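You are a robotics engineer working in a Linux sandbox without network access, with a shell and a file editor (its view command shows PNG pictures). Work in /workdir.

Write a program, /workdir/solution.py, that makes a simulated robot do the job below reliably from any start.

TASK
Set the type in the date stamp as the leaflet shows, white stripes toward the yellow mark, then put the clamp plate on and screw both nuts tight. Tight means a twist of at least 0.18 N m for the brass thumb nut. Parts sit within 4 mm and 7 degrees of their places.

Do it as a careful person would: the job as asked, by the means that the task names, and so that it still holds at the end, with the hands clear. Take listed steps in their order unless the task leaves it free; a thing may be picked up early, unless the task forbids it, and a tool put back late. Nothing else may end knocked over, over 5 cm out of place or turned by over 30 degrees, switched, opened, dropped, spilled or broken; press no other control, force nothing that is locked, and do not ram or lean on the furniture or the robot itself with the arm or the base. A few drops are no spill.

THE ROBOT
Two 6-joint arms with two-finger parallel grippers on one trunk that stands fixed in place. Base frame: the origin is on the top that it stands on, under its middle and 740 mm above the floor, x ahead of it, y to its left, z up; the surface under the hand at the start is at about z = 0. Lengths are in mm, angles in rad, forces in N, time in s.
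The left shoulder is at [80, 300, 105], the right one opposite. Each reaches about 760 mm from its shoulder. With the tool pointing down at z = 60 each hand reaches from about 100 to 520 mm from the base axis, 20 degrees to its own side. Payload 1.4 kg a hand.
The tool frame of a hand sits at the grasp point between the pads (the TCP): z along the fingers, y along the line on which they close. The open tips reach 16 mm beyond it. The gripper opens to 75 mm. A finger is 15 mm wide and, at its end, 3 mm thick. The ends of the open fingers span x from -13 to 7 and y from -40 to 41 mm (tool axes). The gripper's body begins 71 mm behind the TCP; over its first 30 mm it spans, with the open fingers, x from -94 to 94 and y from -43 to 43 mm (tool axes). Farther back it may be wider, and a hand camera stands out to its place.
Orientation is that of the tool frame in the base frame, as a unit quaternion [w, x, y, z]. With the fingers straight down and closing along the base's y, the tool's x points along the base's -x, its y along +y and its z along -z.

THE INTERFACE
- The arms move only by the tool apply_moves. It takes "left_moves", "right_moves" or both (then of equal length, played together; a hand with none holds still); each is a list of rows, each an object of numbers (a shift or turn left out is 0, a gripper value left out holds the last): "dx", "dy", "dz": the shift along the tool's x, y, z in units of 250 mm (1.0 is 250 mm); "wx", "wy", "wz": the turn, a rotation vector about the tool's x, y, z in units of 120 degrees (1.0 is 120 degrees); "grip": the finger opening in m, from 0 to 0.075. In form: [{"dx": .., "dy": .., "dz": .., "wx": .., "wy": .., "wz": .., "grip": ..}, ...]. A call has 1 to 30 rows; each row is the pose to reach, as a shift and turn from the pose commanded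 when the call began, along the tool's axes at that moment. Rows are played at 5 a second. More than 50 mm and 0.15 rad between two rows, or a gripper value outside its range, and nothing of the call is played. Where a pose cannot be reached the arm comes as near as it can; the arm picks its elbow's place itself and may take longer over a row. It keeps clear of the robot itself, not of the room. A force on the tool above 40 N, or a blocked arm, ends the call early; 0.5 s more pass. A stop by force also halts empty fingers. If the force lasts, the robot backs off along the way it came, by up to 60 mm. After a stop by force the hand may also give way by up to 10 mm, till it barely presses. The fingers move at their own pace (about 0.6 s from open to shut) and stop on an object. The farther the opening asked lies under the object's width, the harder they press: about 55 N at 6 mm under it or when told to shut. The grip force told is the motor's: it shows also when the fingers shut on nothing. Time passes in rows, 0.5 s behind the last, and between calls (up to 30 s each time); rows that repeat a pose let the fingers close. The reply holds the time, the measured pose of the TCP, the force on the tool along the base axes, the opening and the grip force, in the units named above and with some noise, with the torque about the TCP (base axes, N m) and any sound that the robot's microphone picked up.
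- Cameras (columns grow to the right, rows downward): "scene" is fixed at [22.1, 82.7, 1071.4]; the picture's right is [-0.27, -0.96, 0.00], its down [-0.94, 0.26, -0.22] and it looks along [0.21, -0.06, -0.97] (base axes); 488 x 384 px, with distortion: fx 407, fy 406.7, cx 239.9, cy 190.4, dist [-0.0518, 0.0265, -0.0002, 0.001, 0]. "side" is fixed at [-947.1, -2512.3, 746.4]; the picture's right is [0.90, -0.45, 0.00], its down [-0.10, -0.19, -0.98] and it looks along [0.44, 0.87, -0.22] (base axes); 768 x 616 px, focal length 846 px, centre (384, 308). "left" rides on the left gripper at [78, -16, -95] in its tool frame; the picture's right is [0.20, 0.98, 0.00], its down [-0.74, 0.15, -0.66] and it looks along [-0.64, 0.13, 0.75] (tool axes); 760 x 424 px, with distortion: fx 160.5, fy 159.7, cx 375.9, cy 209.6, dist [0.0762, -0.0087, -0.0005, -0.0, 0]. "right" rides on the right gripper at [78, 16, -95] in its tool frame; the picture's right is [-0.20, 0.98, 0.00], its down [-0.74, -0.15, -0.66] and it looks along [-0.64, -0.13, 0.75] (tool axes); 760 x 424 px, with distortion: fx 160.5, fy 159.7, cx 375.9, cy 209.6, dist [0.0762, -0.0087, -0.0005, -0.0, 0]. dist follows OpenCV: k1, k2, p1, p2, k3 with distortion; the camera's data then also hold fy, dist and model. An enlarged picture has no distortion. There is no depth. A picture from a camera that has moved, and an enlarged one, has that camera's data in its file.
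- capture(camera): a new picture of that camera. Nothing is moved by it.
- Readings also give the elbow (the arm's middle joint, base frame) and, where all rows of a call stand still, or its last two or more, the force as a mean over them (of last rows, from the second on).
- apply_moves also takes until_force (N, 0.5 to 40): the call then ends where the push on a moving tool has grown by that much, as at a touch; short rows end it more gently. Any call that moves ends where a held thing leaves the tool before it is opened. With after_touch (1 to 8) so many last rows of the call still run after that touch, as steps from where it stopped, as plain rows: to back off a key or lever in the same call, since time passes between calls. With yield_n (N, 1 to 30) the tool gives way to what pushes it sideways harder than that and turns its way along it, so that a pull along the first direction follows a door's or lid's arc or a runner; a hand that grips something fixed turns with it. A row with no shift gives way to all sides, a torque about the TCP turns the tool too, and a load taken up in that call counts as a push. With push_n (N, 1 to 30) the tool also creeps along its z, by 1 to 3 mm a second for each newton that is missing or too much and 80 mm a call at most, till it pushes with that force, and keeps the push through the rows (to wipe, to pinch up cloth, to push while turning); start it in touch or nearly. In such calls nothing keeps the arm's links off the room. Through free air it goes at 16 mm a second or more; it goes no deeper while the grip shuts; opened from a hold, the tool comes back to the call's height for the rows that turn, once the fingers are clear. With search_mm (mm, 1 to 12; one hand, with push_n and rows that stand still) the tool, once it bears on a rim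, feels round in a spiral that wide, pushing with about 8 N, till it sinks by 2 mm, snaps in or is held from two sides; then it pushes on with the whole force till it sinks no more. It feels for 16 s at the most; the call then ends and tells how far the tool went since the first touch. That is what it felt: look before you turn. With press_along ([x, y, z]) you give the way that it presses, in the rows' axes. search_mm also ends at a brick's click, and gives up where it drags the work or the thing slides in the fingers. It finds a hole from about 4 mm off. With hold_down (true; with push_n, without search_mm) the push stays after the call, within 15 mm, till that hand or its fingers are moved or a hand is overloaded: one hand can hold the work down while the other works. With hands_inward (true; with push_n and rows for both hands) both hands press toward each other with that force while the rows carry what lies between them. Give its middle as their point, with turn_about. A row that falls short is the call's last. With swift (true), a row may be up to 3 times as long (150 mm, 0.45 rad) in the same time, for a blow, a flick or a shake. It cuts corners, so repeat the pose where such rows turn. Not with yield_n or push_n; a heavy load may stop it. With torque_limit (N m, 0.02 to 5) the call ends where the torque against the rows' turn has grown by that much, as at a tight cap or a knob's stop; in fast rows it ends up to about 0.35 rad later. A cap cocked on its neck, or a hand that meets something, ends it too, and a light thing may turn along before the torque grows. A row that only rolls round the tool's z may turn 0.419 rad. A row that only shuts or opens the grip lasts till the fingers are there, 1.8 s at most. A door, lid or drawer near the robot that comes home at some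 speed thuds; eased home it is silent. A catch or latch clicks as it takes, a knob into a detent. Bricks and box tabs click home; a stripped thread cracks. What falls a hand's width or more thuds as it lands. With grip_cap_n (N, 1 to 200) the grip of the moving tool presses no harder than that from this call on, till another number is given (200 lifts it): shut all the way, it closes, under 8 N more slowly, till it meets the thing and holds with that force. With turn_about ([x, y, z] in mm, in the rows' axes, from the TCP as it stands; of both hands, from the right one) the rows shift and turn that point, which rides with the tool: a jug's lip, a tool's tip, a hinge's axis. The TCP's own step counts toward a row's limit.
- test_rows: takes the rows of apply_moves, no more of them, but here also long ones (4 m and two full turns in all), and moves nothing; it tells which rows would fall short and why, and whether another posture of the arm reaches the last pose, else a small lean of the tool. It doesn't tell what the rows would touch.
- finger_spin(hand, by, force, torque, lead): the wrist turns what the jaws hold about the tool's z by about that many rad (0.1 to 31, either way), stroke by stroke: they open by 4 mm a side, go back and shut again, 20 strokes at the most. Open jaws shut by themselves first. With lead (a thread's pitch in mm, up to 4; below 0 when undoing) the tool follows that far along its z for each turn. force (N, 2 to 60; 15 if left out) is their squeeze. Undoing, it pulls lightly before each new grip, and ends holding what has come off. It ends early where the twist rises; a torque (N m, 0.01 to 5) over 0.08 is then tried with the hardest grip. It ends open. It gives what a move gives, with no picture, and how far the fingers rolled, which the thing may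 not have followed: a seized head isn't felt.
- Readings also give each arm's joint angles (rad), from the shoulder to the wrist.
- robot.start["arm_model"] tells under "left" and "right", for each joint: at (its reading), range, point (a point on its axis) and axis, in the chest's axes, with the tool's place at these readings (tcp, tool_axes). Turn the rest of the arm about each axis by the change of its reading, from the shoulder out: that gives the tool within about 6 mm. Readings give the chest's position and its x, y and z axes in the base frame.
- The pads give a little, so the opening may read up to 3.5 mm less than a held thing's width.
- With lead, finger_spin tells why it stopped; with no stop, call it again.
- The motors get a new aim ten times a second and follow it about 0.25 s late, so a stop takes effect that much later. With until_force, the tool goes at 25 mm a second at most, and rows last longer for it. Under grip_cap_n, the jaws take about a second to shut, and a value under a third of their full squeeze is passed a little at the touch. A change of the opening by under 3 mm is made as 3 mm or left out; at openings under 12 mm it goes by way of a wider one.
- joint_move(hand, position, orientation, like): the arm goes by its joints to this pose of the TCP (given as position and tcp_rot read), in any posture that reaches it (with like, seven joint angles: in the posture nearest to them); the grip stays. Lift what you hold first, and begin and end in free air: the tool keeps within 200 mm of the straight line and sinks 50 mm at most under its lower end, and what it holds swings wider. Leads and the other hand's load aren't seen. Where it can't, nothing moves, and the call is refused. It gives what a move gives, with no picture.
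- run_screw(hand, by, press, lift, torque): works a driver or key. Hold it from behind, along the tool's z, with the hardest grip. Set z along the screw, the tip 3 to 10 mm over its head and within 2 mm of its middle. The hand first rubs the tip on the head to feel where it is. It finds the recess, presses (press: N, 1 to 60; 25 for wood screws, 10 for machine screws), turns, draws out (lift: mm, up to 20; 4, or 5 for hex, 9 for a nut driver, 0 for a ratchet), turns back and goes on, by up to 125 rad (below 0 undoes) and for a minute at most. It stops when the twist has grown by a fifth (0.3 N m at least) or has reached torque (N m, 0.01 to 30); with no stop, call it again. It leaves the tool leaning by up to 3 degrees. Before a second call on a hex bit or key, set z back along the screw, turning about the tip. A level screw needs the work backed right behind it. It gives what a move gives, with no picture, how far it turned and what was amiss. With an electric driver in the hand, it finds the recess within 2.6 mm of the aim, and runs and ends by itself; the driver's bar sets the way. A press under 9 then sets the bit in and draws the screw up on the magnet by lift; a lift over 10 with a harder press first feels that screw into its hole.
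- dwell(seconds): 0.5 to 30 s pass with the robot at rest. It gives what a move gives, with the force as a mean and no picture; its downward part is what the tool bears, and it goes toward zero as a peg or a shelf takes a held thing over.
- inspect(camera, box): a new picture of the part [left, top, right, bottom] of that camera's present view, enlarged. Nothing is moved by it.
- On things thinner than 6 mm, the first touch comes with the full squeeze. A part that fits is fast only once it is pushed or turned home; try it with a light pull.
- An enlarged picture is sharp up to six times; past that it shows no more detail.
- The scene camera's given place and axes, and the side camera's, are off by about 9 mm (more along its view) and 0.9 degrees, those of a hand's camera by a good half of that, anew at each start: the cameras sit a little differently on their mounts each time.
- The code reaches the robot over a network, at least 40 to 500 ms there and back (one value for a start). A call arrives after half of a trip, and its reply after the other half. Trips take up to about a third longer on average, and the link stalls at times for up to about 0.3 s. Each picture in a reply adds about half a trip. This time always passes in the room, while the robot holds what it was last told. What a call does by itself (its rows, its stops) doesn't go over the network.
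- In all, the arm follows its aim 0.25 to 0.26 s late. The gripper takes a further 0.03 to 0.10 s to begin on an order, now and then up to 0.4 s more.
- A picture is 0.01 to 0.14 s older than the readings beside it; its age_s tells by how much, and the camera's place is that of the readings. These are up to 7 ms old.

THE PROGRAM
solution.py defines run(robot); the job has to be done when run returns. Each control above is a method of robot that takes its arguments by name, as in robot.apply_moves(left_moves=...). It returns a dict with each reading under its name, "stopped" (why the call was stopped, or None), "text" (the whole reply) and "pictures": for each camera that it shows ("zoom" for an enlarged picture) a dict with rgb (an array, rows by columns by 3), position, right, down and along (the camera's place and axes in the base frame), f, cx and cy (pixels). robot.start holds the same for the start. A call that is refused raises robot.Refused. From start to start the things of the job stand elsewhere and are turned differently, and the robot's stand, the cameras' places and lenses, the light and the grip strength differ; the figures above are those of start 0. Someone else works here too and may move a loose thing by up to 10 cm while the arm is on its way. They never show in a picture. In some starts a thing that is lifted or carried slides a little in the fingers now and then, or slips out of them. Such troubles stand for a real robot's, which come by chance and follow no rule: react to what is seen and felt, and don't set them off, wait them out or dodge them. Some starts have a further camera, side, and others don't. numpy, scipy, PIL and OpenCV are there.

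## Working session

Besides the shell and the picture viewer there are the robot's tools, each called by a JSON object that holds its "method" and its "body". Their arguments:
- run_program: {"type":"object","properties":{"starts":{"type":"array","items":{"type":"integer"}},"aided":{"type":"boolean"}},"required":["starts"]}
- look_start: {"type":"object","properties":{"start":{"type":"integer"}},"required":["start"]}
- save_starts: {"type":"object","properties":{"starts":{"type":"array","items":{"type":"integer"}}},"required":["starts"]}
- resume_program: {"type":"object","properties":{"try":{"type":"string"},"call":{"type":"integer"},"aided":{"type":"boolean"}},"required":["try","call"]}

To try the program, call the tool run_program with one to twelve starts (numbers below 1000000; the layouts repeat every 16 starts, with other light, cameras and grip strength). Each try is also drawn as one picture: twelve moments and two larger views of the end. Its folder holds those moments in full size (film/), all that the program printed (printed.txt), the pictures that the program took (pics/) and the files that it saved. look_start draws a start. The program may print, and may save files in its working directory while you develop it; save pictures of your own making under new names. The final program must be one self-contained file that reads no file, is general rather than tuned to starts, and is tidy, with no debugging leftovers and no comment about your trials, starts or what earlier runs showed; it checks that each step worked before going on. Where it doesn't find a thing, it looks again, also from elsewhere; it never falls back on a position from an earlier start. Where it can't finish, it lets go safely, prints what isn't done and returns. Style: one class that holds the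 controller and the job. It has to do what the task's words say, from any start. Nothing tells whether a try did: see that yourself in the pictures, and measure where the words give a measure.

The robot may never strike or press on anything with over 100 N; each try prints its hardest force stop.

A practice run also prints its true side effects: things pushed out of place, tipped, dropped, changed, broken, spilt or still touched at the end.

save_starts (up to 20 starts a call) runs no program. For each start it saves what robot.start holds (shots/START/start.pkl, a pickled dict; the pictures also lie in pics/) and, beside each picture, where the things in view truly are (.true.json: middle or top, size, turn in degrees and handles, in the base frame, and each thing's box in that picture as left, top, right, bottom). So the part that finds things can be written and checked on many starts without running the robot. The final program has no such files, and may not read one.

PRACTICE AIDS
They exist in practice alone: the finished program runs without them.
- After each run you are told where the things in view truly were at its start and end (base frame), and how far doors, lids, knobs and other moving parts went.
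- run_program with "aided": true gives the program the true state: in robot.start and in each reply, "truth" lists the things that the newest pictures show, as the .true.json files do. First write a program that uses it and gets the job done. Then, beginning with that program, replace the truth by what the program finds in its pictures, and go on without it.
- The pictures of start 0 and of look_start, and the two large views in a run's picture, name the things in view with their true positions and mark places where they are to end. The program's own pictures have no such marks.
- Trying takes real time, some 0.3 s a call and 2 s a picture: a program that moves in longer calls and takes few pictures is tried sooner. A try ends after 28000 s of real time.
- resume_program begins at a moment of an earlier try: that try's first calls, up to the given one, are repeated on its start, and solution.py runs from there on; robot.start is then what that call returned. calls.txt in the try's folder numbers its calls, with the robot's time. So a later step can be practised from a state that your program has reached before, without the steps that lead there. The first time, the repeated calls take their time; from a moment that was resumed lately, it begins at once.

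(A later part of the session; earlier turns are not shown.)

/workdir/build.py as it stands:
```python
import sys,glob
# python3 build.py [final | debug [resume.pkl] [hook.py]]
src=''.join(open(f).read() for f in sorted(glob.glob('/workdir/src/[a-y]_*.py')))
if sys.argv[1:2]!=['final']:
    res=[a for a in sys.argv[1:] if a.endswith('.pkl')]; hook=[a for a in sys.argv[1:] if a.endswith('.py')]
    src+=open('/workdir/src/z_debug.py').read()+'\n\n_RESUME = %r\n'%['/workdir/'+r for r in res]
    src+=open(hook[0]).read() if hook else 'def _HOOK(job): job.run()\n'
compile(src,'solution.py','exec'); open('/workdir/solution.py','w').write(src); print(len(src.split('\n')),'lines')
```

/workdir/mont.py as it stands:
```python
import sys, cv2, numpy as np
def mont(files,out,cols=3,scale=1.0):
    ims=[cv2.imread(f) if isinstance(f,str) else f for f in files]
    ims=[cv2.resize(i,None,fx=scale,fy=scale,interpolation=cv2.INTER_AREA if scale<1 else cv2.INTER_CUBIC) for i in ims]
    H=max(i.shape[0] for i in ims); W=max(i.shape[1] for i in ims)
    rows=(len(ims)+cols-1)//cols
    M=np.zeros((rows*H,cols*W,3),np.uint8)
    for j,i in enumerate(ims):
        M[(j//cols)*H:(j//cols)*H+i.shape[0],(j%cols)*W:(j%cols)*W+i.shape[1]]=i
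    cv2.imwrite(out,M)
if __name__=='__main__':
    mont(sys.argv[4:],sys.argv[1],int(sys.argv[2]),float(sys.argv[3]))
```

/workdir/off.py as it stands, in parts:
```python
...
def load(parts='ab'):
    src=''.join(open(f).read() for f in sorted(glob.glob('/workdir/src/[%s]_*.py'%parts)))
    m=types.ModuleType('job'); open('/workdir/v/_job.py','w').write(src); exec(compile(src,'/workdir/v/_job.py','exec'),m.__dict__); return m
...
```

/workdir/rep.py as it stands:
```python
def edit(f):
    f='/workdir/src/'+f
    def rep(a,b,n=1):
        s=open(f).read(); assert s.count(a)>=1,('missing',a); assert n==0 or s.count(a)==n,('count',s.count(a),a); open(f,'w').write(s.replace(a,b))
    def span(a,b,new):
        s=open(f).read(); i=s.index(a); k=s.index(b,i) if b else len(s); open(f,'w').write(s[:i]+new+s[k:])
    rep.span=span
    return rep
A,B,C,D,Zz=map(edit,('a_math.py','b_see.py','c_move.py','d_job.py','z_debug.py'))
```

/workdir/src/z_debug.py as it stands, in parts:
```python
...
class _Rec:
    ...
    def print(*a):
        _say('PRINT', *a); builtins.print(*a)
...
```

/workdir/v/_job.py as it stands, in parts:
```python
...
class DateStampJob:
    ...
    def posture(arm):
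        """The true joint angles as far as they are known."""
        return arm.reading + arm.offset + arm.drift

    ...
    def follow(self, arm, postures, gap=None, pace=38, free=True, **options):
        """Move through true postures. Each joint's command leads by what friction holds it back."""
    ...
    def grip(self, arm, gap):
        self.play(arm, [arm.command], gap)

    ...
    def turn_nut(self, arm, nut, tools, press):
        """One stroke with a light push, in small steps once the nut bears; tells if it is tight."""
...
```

```bash
cd /workdir; sed -n 350,700p src/b_see.py
```

```text
            step = np.zeros(6)
            for _ in range(3):
                error = miss - outline.slope @ step
                weighted = outline.slope.T * trust / (1 + (error / width) ** 2) ** 2
                information = weighted @ outline.slope
                step = np.linalg.solve(information + firmness,
                                       weighted @ miss - firmness @ between(expected, seen))
            seen = moved(seen, step)
        error = miss - outline.slope @ step
        offset = between(expected, seen)
        support = np.average((score > 0) & (abs(error) < 1.5 * width), weights=outline.weight)
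        return Record(seen=seen, information=information, pull=weighted @ error, outline=outline,
                      share=outline.share, support=support, surprise=offset @ firmness @ offset)

    @staticmethod
    def convincing(fit):
        """Whether enough of the outline shows, lies on edges, and is near where it was expected."""
        return fit is not None and fit.support > 0.62 and fit.share > 0.12 and fit.surprise < 30

    def track(self, part, view):
        """Refine a part's pose from a picture; tells whether it is where it was thought to be."""
        seen, _, spread = self.expectation(part, view.camera)
        fits = [self.fit(part, view, seen @ guess, spread) for guess in part.shape.guesses]
        fits = [fit for fit in fits if self.convincing(fit)]
        if not fits:
            return False
        self.absorb(part, view.camera, max(fits, key=lambda fit: fit.support * fit.share ** 0.3))
        self.read_mark(part, view)
        return True

    def read_mark(self, part, view):
        """See on which long side the stripe or yellow mark is, and count that side as -y."""
        mark, place = part.shape.mark, self.where(part)
        if mark is None:
            return
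        seen = inv(self.where(view.camera)) @ place
        eye = inv(seen)[:3, 3]
        side = np.sign(eye[1])
        heights = [mark.plain, *(mark.z + mark.height * np.linspace(-0.75, 0.75, 7))]
        xs = np.linspace(-mark.half, mark.half, 15)
        points = np.array([box(xs, [side * mark.y], [z]) for z in heights])
        pixels = self.pixels(view, carry(seen, points))
        hidden = self.hidden(part, view.camera, carry(place, points).reshape(-1, 3))
        inside = ((pixels > 2) & (pixels < view.size - 3)).all(2)
        clear = (inside & ~hidden.reshape(inside.shape)).all(0)
        if abs(eye[1]) < mark.y or clear.sum() < 7:
            return
        lengthwise = unit(pixels[-1, -1] - pixels[-1, 0])
        thickness = abs((pixels[-2, 7] - pixels[2, 7]) @ (lengthwise[::-1] * [1, -1]))
        lines = np.median(np.log(self.sample(view.rgb, pixels[:, clear]) + 8) @ mark.mix, axis=1)
        contrast = lines[1:].max() - lines[0]
        if contrast > 0.5 and thickness > 3:
            part.facing -= 2 * side
        elif contrast < 0.2 and thickness > 6 and abs(unit(eye)[1]) > 0.3:
            part.facing += side
        if part.facing < 0 and part.parent not in self.arms:
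            part.facing *= -1
            self.relabel(part, pose(turn=np.pi * Z))

    def remoteness(self, point):
        """How far a point is from the foot of the nearer arm."""
        return min(norm((point - arm.base[:3, 3])[:2]) for arm in self.arms)

    def blobs(self, view, colour):
        """Patches of a colour that are about as large as a block or a nut, and within reach."""
        mask = tints(view.rgb, view.level)[colour].astype(np.uint8)
        eye = self.where(view.camera)[:3, 3]
        join = 2 * int(1.5 * view.f / norm(eye - self.ground(view, view.size / 2, 12)) + 1) + 1
        mask = cv2.morphologyEx(mask, cv2.MORPH_CLOSE, np.ones((join, join), np.uint8))
        found = []
        for contour in cv2.findContours(mask, cv2.RETR_EXTERNAL, cv2.CHAIN_APPROX_SIMPLE)[0]:
            rim = cv2.convexHull(contour)[:, 0].astype(float)
            middle = (rim.min(0) + rim.max(0)) / 2
            spot = self.ground(view, middle, 12)
            scale = view.f / carry(inv(self.where(view.camera)), [spot])[0, 2]
            area = (cv2.contourArea(contour) + cv2.arcLength(contour, True) / 2) / scale ** 2
            in_reach = self.remoteness(spot) < 830 and spot[0] > -130
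            printed = entry(self.fixtures["leaflet"][0], eye, spot[None], -8)[0] < 1
            if 70 < area < 6000 and in_reach and not printed:
                found.append(Record(rim=rim, middle=middle, spot=spot, scale=scale))
        return found

    def guesses(self, view, blob, parts):
        """Which parts, resting how, would look like the blob: (misfit, part, pose), best first."""
        fan = ring(1, 0)[:, :2]
        extent = (blob.rim @ fan.T).max(0) + 0.5
        to_camera = inv(self.where(view.camera))
        result = []
        for part in parts:
            shape = part.shape
            for rest in shape.rests:
                places = spins(48) @ rest
                height = carry(rest, [shape.centre])[0, 2]
                places[:, :2, 3] += self.ground(view, blob.middle, height)[:2]
                pixels = self.pixels(view, carry(to_camera @ places, shape.corners))
                excess = extent - (pixels @ fan.T).max(1) - shape.rounding * blob.scale
                shift = excess @ fan * 2 / len(fan)
                excess -= shift @ fan.T
                excess -= np.clip(excess.mean(1, keepdims=True), -1.5, 1.5)
                misfit = excess.std(1) / blob.scale + abs(excess.mean(1)) / blob.scale / 2
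                best = misfit.argmin()
                places[best, :3, 3] += (self.ground(view, blob.middle + shift[best], height)
                                        - self.ground(view, blob.middle, height))
                result.append((misfit[best] + 0.8 * (rest[2, 2] < 0.9), part, places[best]))
        return sorted(result, key=lambda guess: guess[0])

    def try_guess(self, part, view, place, error):
        """Fit a part that is supposed to rest at about this place."""
        seen = inv(self.where(view.camera)) @ place
        slope = adjoint(seen) @ self.sensitivity(view.camera)
        axes = np.kron(np.eye(2), place[:3, :3])
        deviations = [error, error, 0.5, 0.01, 0.01, error / part.shape.radius]
        spread = axes.T @ np.diag(np.square(deviations)) @ axes
        ray = np.r_[unit(inv(seen)[:3, 3]), 0, 0, 0]
        doubt = slope @ self.covariance @ slope.T
        spread[3:, 3:] += doubt[3:, 3:]
        return self.fit(part, view, seen, spread + 2 * np.outer(ray, ray) * np.trace(doubt[:3, :3]))

    def accept_guess(self, part, view, place, fit):
        """Take over a fit that was made from a guess; a part that has moved begins afresh."""
        seen, _, spread = self.expectation(part, view.camera)
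        twin = min(spins(2), key=lambda twin: norm(between(seen, fit.seen @ twin)[3:]))
        if part in self.nuts:
            twin = twin @ pose(turn=between(fit.seen @ twin, seen)[5] * Z)
        fit.seen, turn = fit.seen @ twin, adjoint(twin)
        fit.information, fit.pull = turn @ fit.information @ turn.T, turn @ fit.pull
        offset = between(seen, fit.seen)
        doubt = spread + inv(fit.information + np.diag(np.repeat([0.01, 30], 3)))
        if not part.known or offset @ inv(doubt) @ offset > 25:
            for other in self.loose():
                if norm(self.where(other)[:3, 3] - place[:3, 3]) < 12:
                    other.known = False
            self.attach(part, None, place @ twin, (40, 40, 0.4, 0.004, 0.004, 0.3))
            part.facing = 0
        self.absorb(part, view.camera, fit)
        self.read_mark(part, view)

    def loose(self):
        return [part for part in self.parts if part.known and part.parent is None]

    def whole(self, view, blob, colour):
        """Whether a blob is neither cut by the picture's border nor partly covered."""
        rim = blob.rim + 2.5 * blob.scale * unit(blob.rim - blob.middle + 1e-6)
        if (rim < 1).any() or (rim > view.size - 2).any():
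            return False
        points = np.array([self.ground(view, pixel, 6) for pixel in rim])
        eye = self.where(view.camera)[:3, 3]
        covers = [part.shape.solids[0] @ inv(self.where(part))
                  for part in self.parts if part.known and part.shape.colour != colour]
        covered = any((entry(planes, eye, points, -3) < 1).any() for planes in covers)
        margin = 16 if view.name == "scene" else 3
        return not covered and not self.behind_robot(view.camera, points, margin).any()

    def identify(self, view, blob, colour):
        """Make out which part a blob is, and take its pose; gives the part or None."""
        if not self.whole(view, blob, colour):
            return None
        parts = [part for part in self.parts
                 if part.shape.colour == colour and (part.parent is None or not part.known)]
        if colour == "brass":    # the nuts are alike: it is one that was near, else a missing one
            parts.sort(key=lambda nut: norm(self.middle(nut) - blob.spot) if nut.known else 45)
            del parts[1:]
        trials = []
        for misfit, part, place in self.guesses(view, blob, parts)[:3]:
            fit = self.try_guess(part, view, place, 1.5) if misfit < 2.5 else None
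            if self.convincing(fit) and fit.share > 0.55 and fit.support > 0.75:
                unlikely = 0.2 * (place[2, 2] < 0.9 and not part.upset)
                if place[2, 2] < -0.9:    # upside down, a nut shows the same edges and its hub
                    unlikely += -0.15 if part in self.nuts else 0.05
                trials.append((fit.support - 0.1 * misfit - unlikely, part, place, fit))
        if not trials:
            return None
        _, part, place, fit = max(trials, key=lambda trial: trial[0])
        self.accept_guess(part, view, place, fit)
        return part

    def scan(self, view, template, cell, yaws):
        """The places on the table at which a template of greyness and darkness matches best."""
        xs, ys = np.arange(-400, 1150, cell), np.arange(-950, 1000, cell)
        floor = np.stack(np.meshgrid(xs, ys, [0.0], indexing="ij"), -1)[:, :, 0]
        layers = {}
        for z in sorted({0, *template[:, 2]}):
            points = (floor + z * Z).reshape(-1, 3)
            in_camera = carry(inv(self.where(view.camera)), points)
            pixels = self.pixels(view, in_camera)
            shown = (in_camera[:, 2] > 20) & (pixels > 0).all(1) & (pixels < view.size - 1).all(1)
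            shown[shown] = ~self.behind_robot(view.camera, points[shown], 10)
            rgb = np.log(self.sample(view.rgb, pixels.reshape(len(xs), -1, 2)) + 8)
            looks = np.stack([rgb[..., 2] - rgb[..., 0], -rgb.mean(2)], -1)
            shown = shown.reshape(looks.shape[:2])
            if z == 0:
                ahead = norm(floor[..., :2] - (280, 50), axis=2) < 320
                table = np.median(looks[shown & ahead], axis=0)
            looks = np.clip((looks - table - (0.08, 0.45)) / (0.06, 0.25), -1, 1)
            grey, dark = np.moveaxis(looks, -1, 0)
            layers[z] = np.stack([np.minimum(grey, -dark), dark]).astype(np.float32) * shown
        rim = int(np.ceil(norm(template[:, :2], axis=1).max() / cell))
        total = np.zeros((len(yaws), len(xs) - 2 * rim, len(ys) - 2 * rim), np.float32)
        for sums, yaw in zip(total, yaws):
            cells = np.rint(carry(pose(turn=yaw * Z), template[:, :3])[:, :2] / cell).astype(int)
            for (i, j), (z, *weights) in zip(rim + cells, template[:, 2:]):
                for layer, weight in zip(layers[z], weights):
                    if weight:
                        sums += np.float32(weight) * layer[i:i + sums.shape[0], j:j + sums.shape[1]]
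        found, near = [], int(50 / cell)
        for _ in range(4):
            k, i, j = np.unravel_index(total.argmax(), total.shape)
            found.append((total[k, i, j] / abs(template[:, 3:]).sum(),
                          pose((xs[i + rim], ys[j + rim], 0), yaws[k] * Z)))
            total[:, max(i - near, 0):i + near, max(j - near, 0):j + near] = -np.inf
        return found

    def find_leaflet(self, view):
        """Find the leaflet, which stands with its back to a wall; tells how well it matched."""
        yaws = np.radians(np.arange(-210, 31, 3))
        score, place = self.scan(view, leaflet_template(), 10, yaws)[0]
        if self.leaflet is None or score > self.leaflet.score:
            self.leaflet = Record(score=score, seen=inv(self.where(view.camera)) @ place)
        return self.leaflet.score

    def map_room(self):
        """Fence off the leaflet, the wall behind it, and all that is well aside of the things."""
        place = self.where(self.cameras["scene"]) @ self.leaflet.seen
        self.fixtures["leaflet"] = (solid(LEAFLET) @ inv(place), 12)
        for slant in (-0.05, 0.05):    # the leaflet may stand a little askew
            self.fixtures["wall", slant] = (np.array([[slant, -1, 0, 102]]) @ inv(place), 12)
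        things = [carry(self.where(part), part.shape.corners) for part in self.loose()]
        points = np.vstack([carry(place, box((-190, 190), [-100], [0])), [0, 0, 0],
                            *(arm.base[:3, 3] for arm in self.arms), *things])
        self.table = solid(np.vstack([points * (1, 1, 0) + z * Z for z in (-900, 900)]))
        for name, way in (("left side", -place[:3, 0]), ("right side", place[:3, 0])):
            self.fixtures[name] = (np.r_[-way, (points @ way).max() + 150][None], 5)

    def discover(self, name):
        """Take a closer look at all that a camera shows and that isn't accounted for."""
        if not self.holder.known and self.holder.facing:
            self.holder.known = self.follow_holder(name, 5)
        view = self.photo(name)
        for part, weights in ((self.plate, (0, 1)), (self.holder, (1, 0))):
            if not part.known:
                bare = all(other.parent is not part for other in self.parts)
                template = slab_template(part.shape.top, weights, bare)
                for score, place in self.scan(view, template, 5, np.radians(range(0, 180, 4))):
                    if score > 0.42 and not part.known:
                        close = self.photo(name, carry(place, part.shape.corners), 25)
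                        fit = self.try_guess(part, close, place, 4)
                        if self.convincing(fit) and fit.share > 0.45 and fit.support > 0.72:
                            self.accept_guess(part, close, place, fit)
        corners = [(0, 0), (0, 1), (1, 0), (1, 1)] if name == "scene" else []
        for corner in [None, *corners]:
            if all(part.known for part in self.blocks + self.nuts):
                break
            view = view if corner is None else self.photo(name, corner=corner)
            for blob, colour in self.strangers(view):
                if self.whole(view, blob, colour):
                    self.notice(self.photo(name, blob.spot[None], 50))

    def strangers(self, view):
        """The blobs where no part of their colour, nor the yellow mark, is known to be."""
        for colour in SMALL_PART_COLOURS:
            alike = [part for part in self.parts if part.shape.colour == colour]
            alike += [self.holder] * (colour == "brass")
            for blob in self.blobs(view, colour):
                eye = self.where(view.camera)[:3, 3]
                bounds = [part.shape.bounds @ inv(self.where(part)) for part in alike if part.known]
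                if all(entry(planes, eye, blob.spot[None], 2)[0] == np.inf for planes in bounds):
                    yield blob, colour

    def notice(self, view):
        """Make out the strangers in a picture."""
        for blob, colour in self.strangers(view):
            self.identify(view, blob, colour)

    def register(self, name):
        """Line a camera up roughly, by the shift that brings most of its blobs onto known parts."""
        view = self.photo(name)
        pairs = [(part, blob) for colour in SMALL_PART_COLOURS for blob in self.blobs(view, colour)
                 for part in self.loose() if part.shape.colour == colour and blob.scale > 0.35
                 and norm((blob.spot - self.where(part)[:3, 3])[:2]) < 75
                 and self.whole(view, blob, colour)]
        if not pairs:
            return
        centres = np.array([self.middle(part) for part, _ in pairs])
        shifts = np.array([self.ground(view, blob.middle, centre[2]) - centre
                           for (_, blob), centre in zip(pairs, centres)])
        slack = 8 + 0.08 * norm(centres[:, None] - centres, axis=2)
        agree = norm(shifts[:, None] - shifts, axis=2) < slack
        for k in np.flatnonzero(agree[np.argmax(agree.sum(1) - norm(shifts, axis=1) / 40)]):
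            part, blob = pairs[k]
            seen, _, spread = self.expectation(part, view.camera)
            centre = carry(seen, [part.shape.centre])[0]
            ray = unit(np.r_[(blob.middle - view.centre) / view.f, 1])
            step = np.r_[seen[:3, :3].T @ (ray * (ray @ centre) - centre), 0, 0, 0]
            across = np.pad(np.eye(3) - np.outer(ray @ seen[:3, :3], ray @ seen[:3, :3]), (0, 3))
            if step @ inv(spread + 16 * np.eye(6)) @ step < 14:
                fit = Record(seen=moved(seen, step), information=across / 16, pull=0)
                self.absorb(part, view.camera, fit)

    def close_up(self, name, part, border=10):
        """A picture enlarged round a part, with a border for the doubt about its place."""
        doubt = np.trace(self.expectation(part, self.cameras[name])[2][:3, :3]) ** 0.5
        return self.photo(name, carry(self.where(part), part.shape.corners), border + 2 * doubt)

    def look(self, name, part):
        """Picture a part and refine its pose; tells whether it was made out."""
        view = self.close_up(name, part)
        colour = part.shape.colour
        if part.parent is None and colour in SMALL_PART_COLOURS:
            for blob in sorted(self.blobs(view, colour),
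                               key=lambda blob: norm(blob.spot - self.where(part)[:3, 3]))[:2]:
                if self.identify(view, blob, colour) is part:
                    return True
        return part.known and self.track(part, view)

    def follow_holder(self, name, shift):
        """Refine the holder's pose, as it may have slid; once the plate is on, that shows it."""
        self.loosen(self.holder, shift * np.array([1, 1, 0, 0, 0, 0.007]))
        shown = self.plate if self.plate.parent is self.holder else self.holder
        return self.track(shown, self.close_up(name, shown))

    def fills(self, block, view):
        """Whether a block's colour shows where it should stand; None if that place is hidden."""
        half = block.shape.corners[:, 0].max() - 2
        points = box(np.linspace(-half, half, 9), (-5, 0, 5), (16, 22, 28))
        points = carry(self.where(block), points)
        pixels = self.pixels(view, carry(inv(self.where(view.camera)), points))
        inside = ((pixels > 0) & (pixels < view.size)).all(1)
        clear = inside & ~self.hidden(block, view.camera, points)
        if clear.sum() < 10:
            return None
        coloured = tints(self.sample(view.rgb, pixels[clear]), view.level)[block.shape.colour]
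        return bool(coloured.mean() > 0.2)

    def find_fingertips(self, arm):
        """The fingertips in a hand's picture show how its camera sits."""
        tips = Record(name="fingertips", parent=arm, local=SAME, state=None,
                      shape=fingertip_shape(arm.gap))
        return self.track(tips, self.close_up(arm.name, tips, 0))
```

```bash
cd /workdir; ls runs | head -30; ls runs/001*/pics | head -20; ls runs/002*/pics | head
```

```text
002_start1
003_start1
004_start1
005_start1
006_start1
007_start1
007_start3
008_start1
009_start16
009_start18
009_start19
009_start20
009_start21
009_start22
009_start23
009_start24
009_start25
009_start26
009_start27
009_start28
010_start1
010_start16
011_start0
011_start1
011_start11
011_start8
012_start0
012_start1
012_start11
012_start8
000_left.json
000_left.png
000_right.json
000_right.png
000_scene.json
000_scene.png
000_side.json
000_side.pngls: cannot access 'runs/001*/pics': No such file or directory
```

```bash
cd /workdir; for r in 002 003 004 005; do echo $r; ls runs/${r}_start1/pics/*.png | xargs -n1 basename | tr '\n' ' '; echo; done; python3 - <<'E'
import pickle
l=pickle.load(open('/workdir/runs/009_start16/log.pkl','rb'))
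print(type(l),len(l)); 
for e in l[:20]: print(type(e), [k for k in e][:8] if isinstance(e,dict) else [str(x)[:50] for x in e])
E
```

```text
002
000_left.png 000_right.png 000_scene.png 000_side.png 
003
000_left.png 000_right.png 000_scene.png 000_side.png 001_zoom.png 002_zoom.png 003_zoom.png 004_zoom.png 005_zoom.png 006_zoom.png 007_zoom.png 008_zoom.png 009_zoom.png 010_zoom.png 
004
000_left.png 000_right.png 000_scene.png 000_side.png 004_left.png 006_zoom.png 
005
000_left.png 000_right.png 000_scene.png 000_side.png 004_left.png 005_zoom.png 010_left.png 011_zoom.png 016_left.png 017_zoom.png 023_left.png 024_zoom.png 029_left.png 030_zoom.png 035_left.png 036_zoom.png 041_left.png 042_zoom.png 047_left.png 048_zoom.png 053_left.png 054_zoom.png 059_left.png 060_zoom.png 065_left.png 066_zoom.png 071_left.png 072_zoom.png 
<class 'list'> 20
<class 'tuple'> ['start', '{}', "{'stopped': None, 'text': 't: 0.0\\nleft_position: ", "{'left': array([[-9.99920004e-01, -4.04777332e-03,", '']
<class 'tuple'> ['inspect', "{'camera': 'scene', 'box': [209, 113, 372, 241]}", "{'stopped': None, 'text': '2.98 times; it has an f", "{'left': array([[-9.99920004e-01, -4.04777332e-03,", 'type holder']
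<class 'tuple'> ['inspect', "{'camera': 'scene', 'box': [120, 159, 201, 223]}", "{'stopped': None, 'text': '5.98 times; it has an f", "{'left': array([[-9.99920004e-01, -4.04777332e-03,", 'red word block']
<class 'tuple'> ['inspect', "{'camera': 'scene', 'box': [324, 140, 405, 204]}", "{'stopped': None, 'text': '5.95 times; it has an f", "{'left': array([[-9.99920004e-01, -4.04777332e-03,", 'red day block']
<class 'tuple'> ['inspect', "{'camera': 'scene', 'box': [91, 122, 172, 186]}", "{'stopped': None, 'text': '5.94 times; it has an f", "{'left': array([[-9.99920004e-01, -4.04777332e-03,", 'red month block']
<class 'tuple'> ['inspect', "{'camera': 'scene', 'box': [302, 31, 384, 95]}", "{'stopped': None, 'text': '5.86 times; it has an f", "{'left': array([[-9.99920004e-01, -4.04777332e-03,", 'red year block']
<class 'tuple'> ['inspect', "{'camera': 'scene', 'box': [301, 54, 382, 118]}", "{'stopped': None, 'text': '5.91 times; it has an f", "{'left': array([[-9.99920004e-01, -4.04777332e-03,", 'blue word block']
<class 'tuple'> ['inspect', "{'camera': 'scene', 'box': [236, 192, 318, 256]}", "{'stopped': None, 'text': '5.94 times; it has an f", "{'left': array([[-9.99920004e-01, -4.04777332e-03,", 'blue day block']
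<class 'tuple'> ['inspect', "{'camera': 'scene', 'box': [336, 111, 417, 175]}", "{'stopped': None, 'text': '5.93 times; it has an f", "{'left': array([[-9.99920004e-01, -4.04777332e-03,", 'blue month block']
<class 'tuple'> ['inspect', "{'camera': 'scene', 'box': [179, 132, 261, 196]}", "{'stopped': None, 'text': '5.94 times; it has an f", "{'left': array([[-9.99920004e-01, -4.04777332e-03,", 'blue year block']
<class 'tuple'> ['inspect', "{'camera': 'scene', 'box': [178, 47, 341, 175]}", "{'stopped': None, 'text': '2.97 times; it has an f", "{'left': array([[-9.99920004e-01, -4.04777332e-03,", 'clamp plate']
<class 'tuple'> ['inspect', "{'camera': 'scene', 'box': [214, 159, 295, 223]}", "{'stopped': None, 'text': '6.01 times; it has an f", "{'left': array([[-9.99920004e-01, -4.04777332e-03,", 'brass thumb nut']
<class 'tuple'> ['inspect', "{'camera': 'scene', 'box': [322, 80, 403, 144]}", "{'stopped': None, 'text': '5.93 times; it has an f", "{'left': array([[-9.99920004e-01, -4.04777332e-03,", 'brass thumb nut']
<class 'tuple'> ['inspect', "{'camera': 'scene', 'box': [126, 0, 413, 225]}", "{'stopped': None, 'text': '1.68 times; it has an f", "{'left': array([[-9.99920004e-01, -4.04777332e-03,", 'date stamp leaflet']
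<class 'tuple'> ['apply_moves', "{'left_moves': [{'grip': 0.075}, {'grip': 0.075}, ", '{\'stopped\': None, \'text\': "t: 7.2\\nleft_position: ', "{'left': array([[-9.99920004e-01, -4.04777332e-03,", '']
<class 'tuple'> ['inspect', "{'camera': 'left', 'box': [270, 140, 480, 257]}", "{'stopped': None, 'text': '3.62 times; it has an f", "{'left': array([[-9.99920004e-01, -4.04777332e-03,", 'left']
<class 'tuple'> ['inspect', "{'camera': 'right', 'box': [270, 140, 480, 257]}", "{'stopped': None, 'text': '3.62 times; it has an f", "{'left': array([[-9.99920004e-01, -4.04777332e-03,", 'right']
<class 'tuple'> ['apply_moves', "{'left_moves': [{'grip': 0.02}, {'grip': 0.02}, {'", '{\'stopped\': None, \'text\': "t: 9.9\\nleft_position: ', "{'left': array([[-9.99920004e-01, -4.04777332e-03,", '']
<class 'tuple'> ['inspect', "{'camera': 'left', 'box': [270, 140, 480, 257]}", "{'stopped': None, 'text': '3.62 times; it has an f", "{'left': array([[-9.99920004e-01, -4.04777332e-03,", 'left']
<class 'tuple'> ['inspect', "{'camera': 'right', 'box': [270, 140, 480, 257]}", "{'stopped': None, 'text': '3.62 times; it has an f", "{'left': array([[-9.99920004e-01, -4.04777332e-03,", 'right']
```

```bash
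cd /workdir; python3 mont.py v/m.png 3 0.9 runs/003_start1/pics/00[1-9]_zoom.png; python3 -c "
from PIL import Image; print(Image.open('/workdir/v/m.png').size)"
```

```text
(1317, 1038)
```

View /workdir/v/m.png

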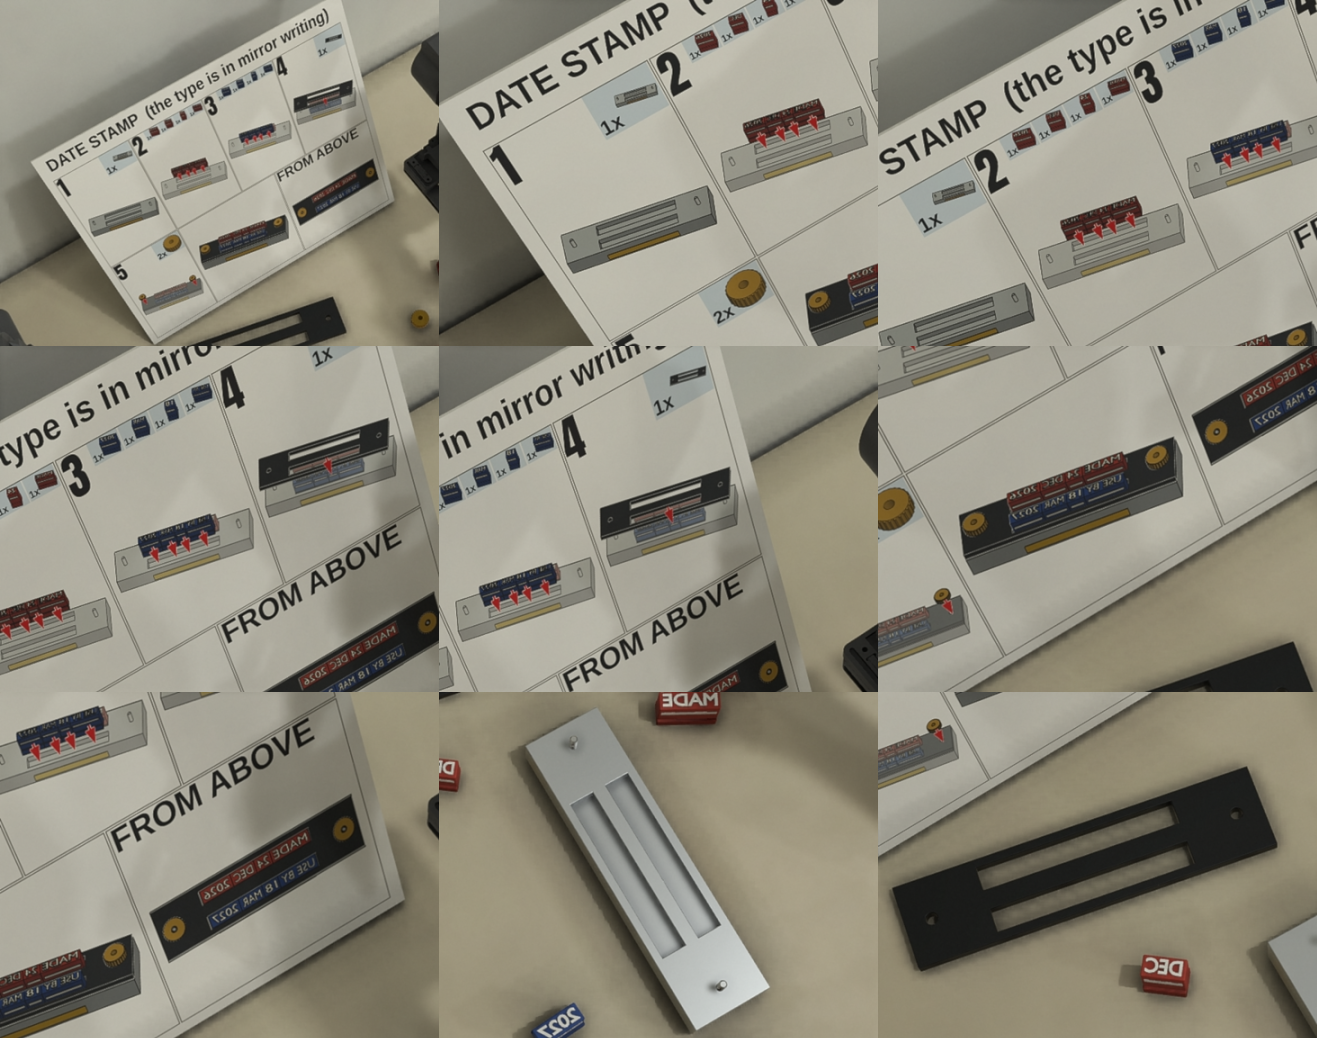

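```bash
cd /workdir; python3 - <<'E'
from rep import *
D('''            tight = self.turn_nut(arm, nut, tools, 0.5)
            self.grip(arm, 38)
''','''            tight = self.turn_nut(arm, nut, tools, 0.5)
            if tight:    # ease off before letting go
                self.follow(arm, [self.posture(arm)], free=False)
            self.grip(arm, 38)
''')
E
python3 build.py; cp -r src snap/src_046
```

```text
2256 lines
```

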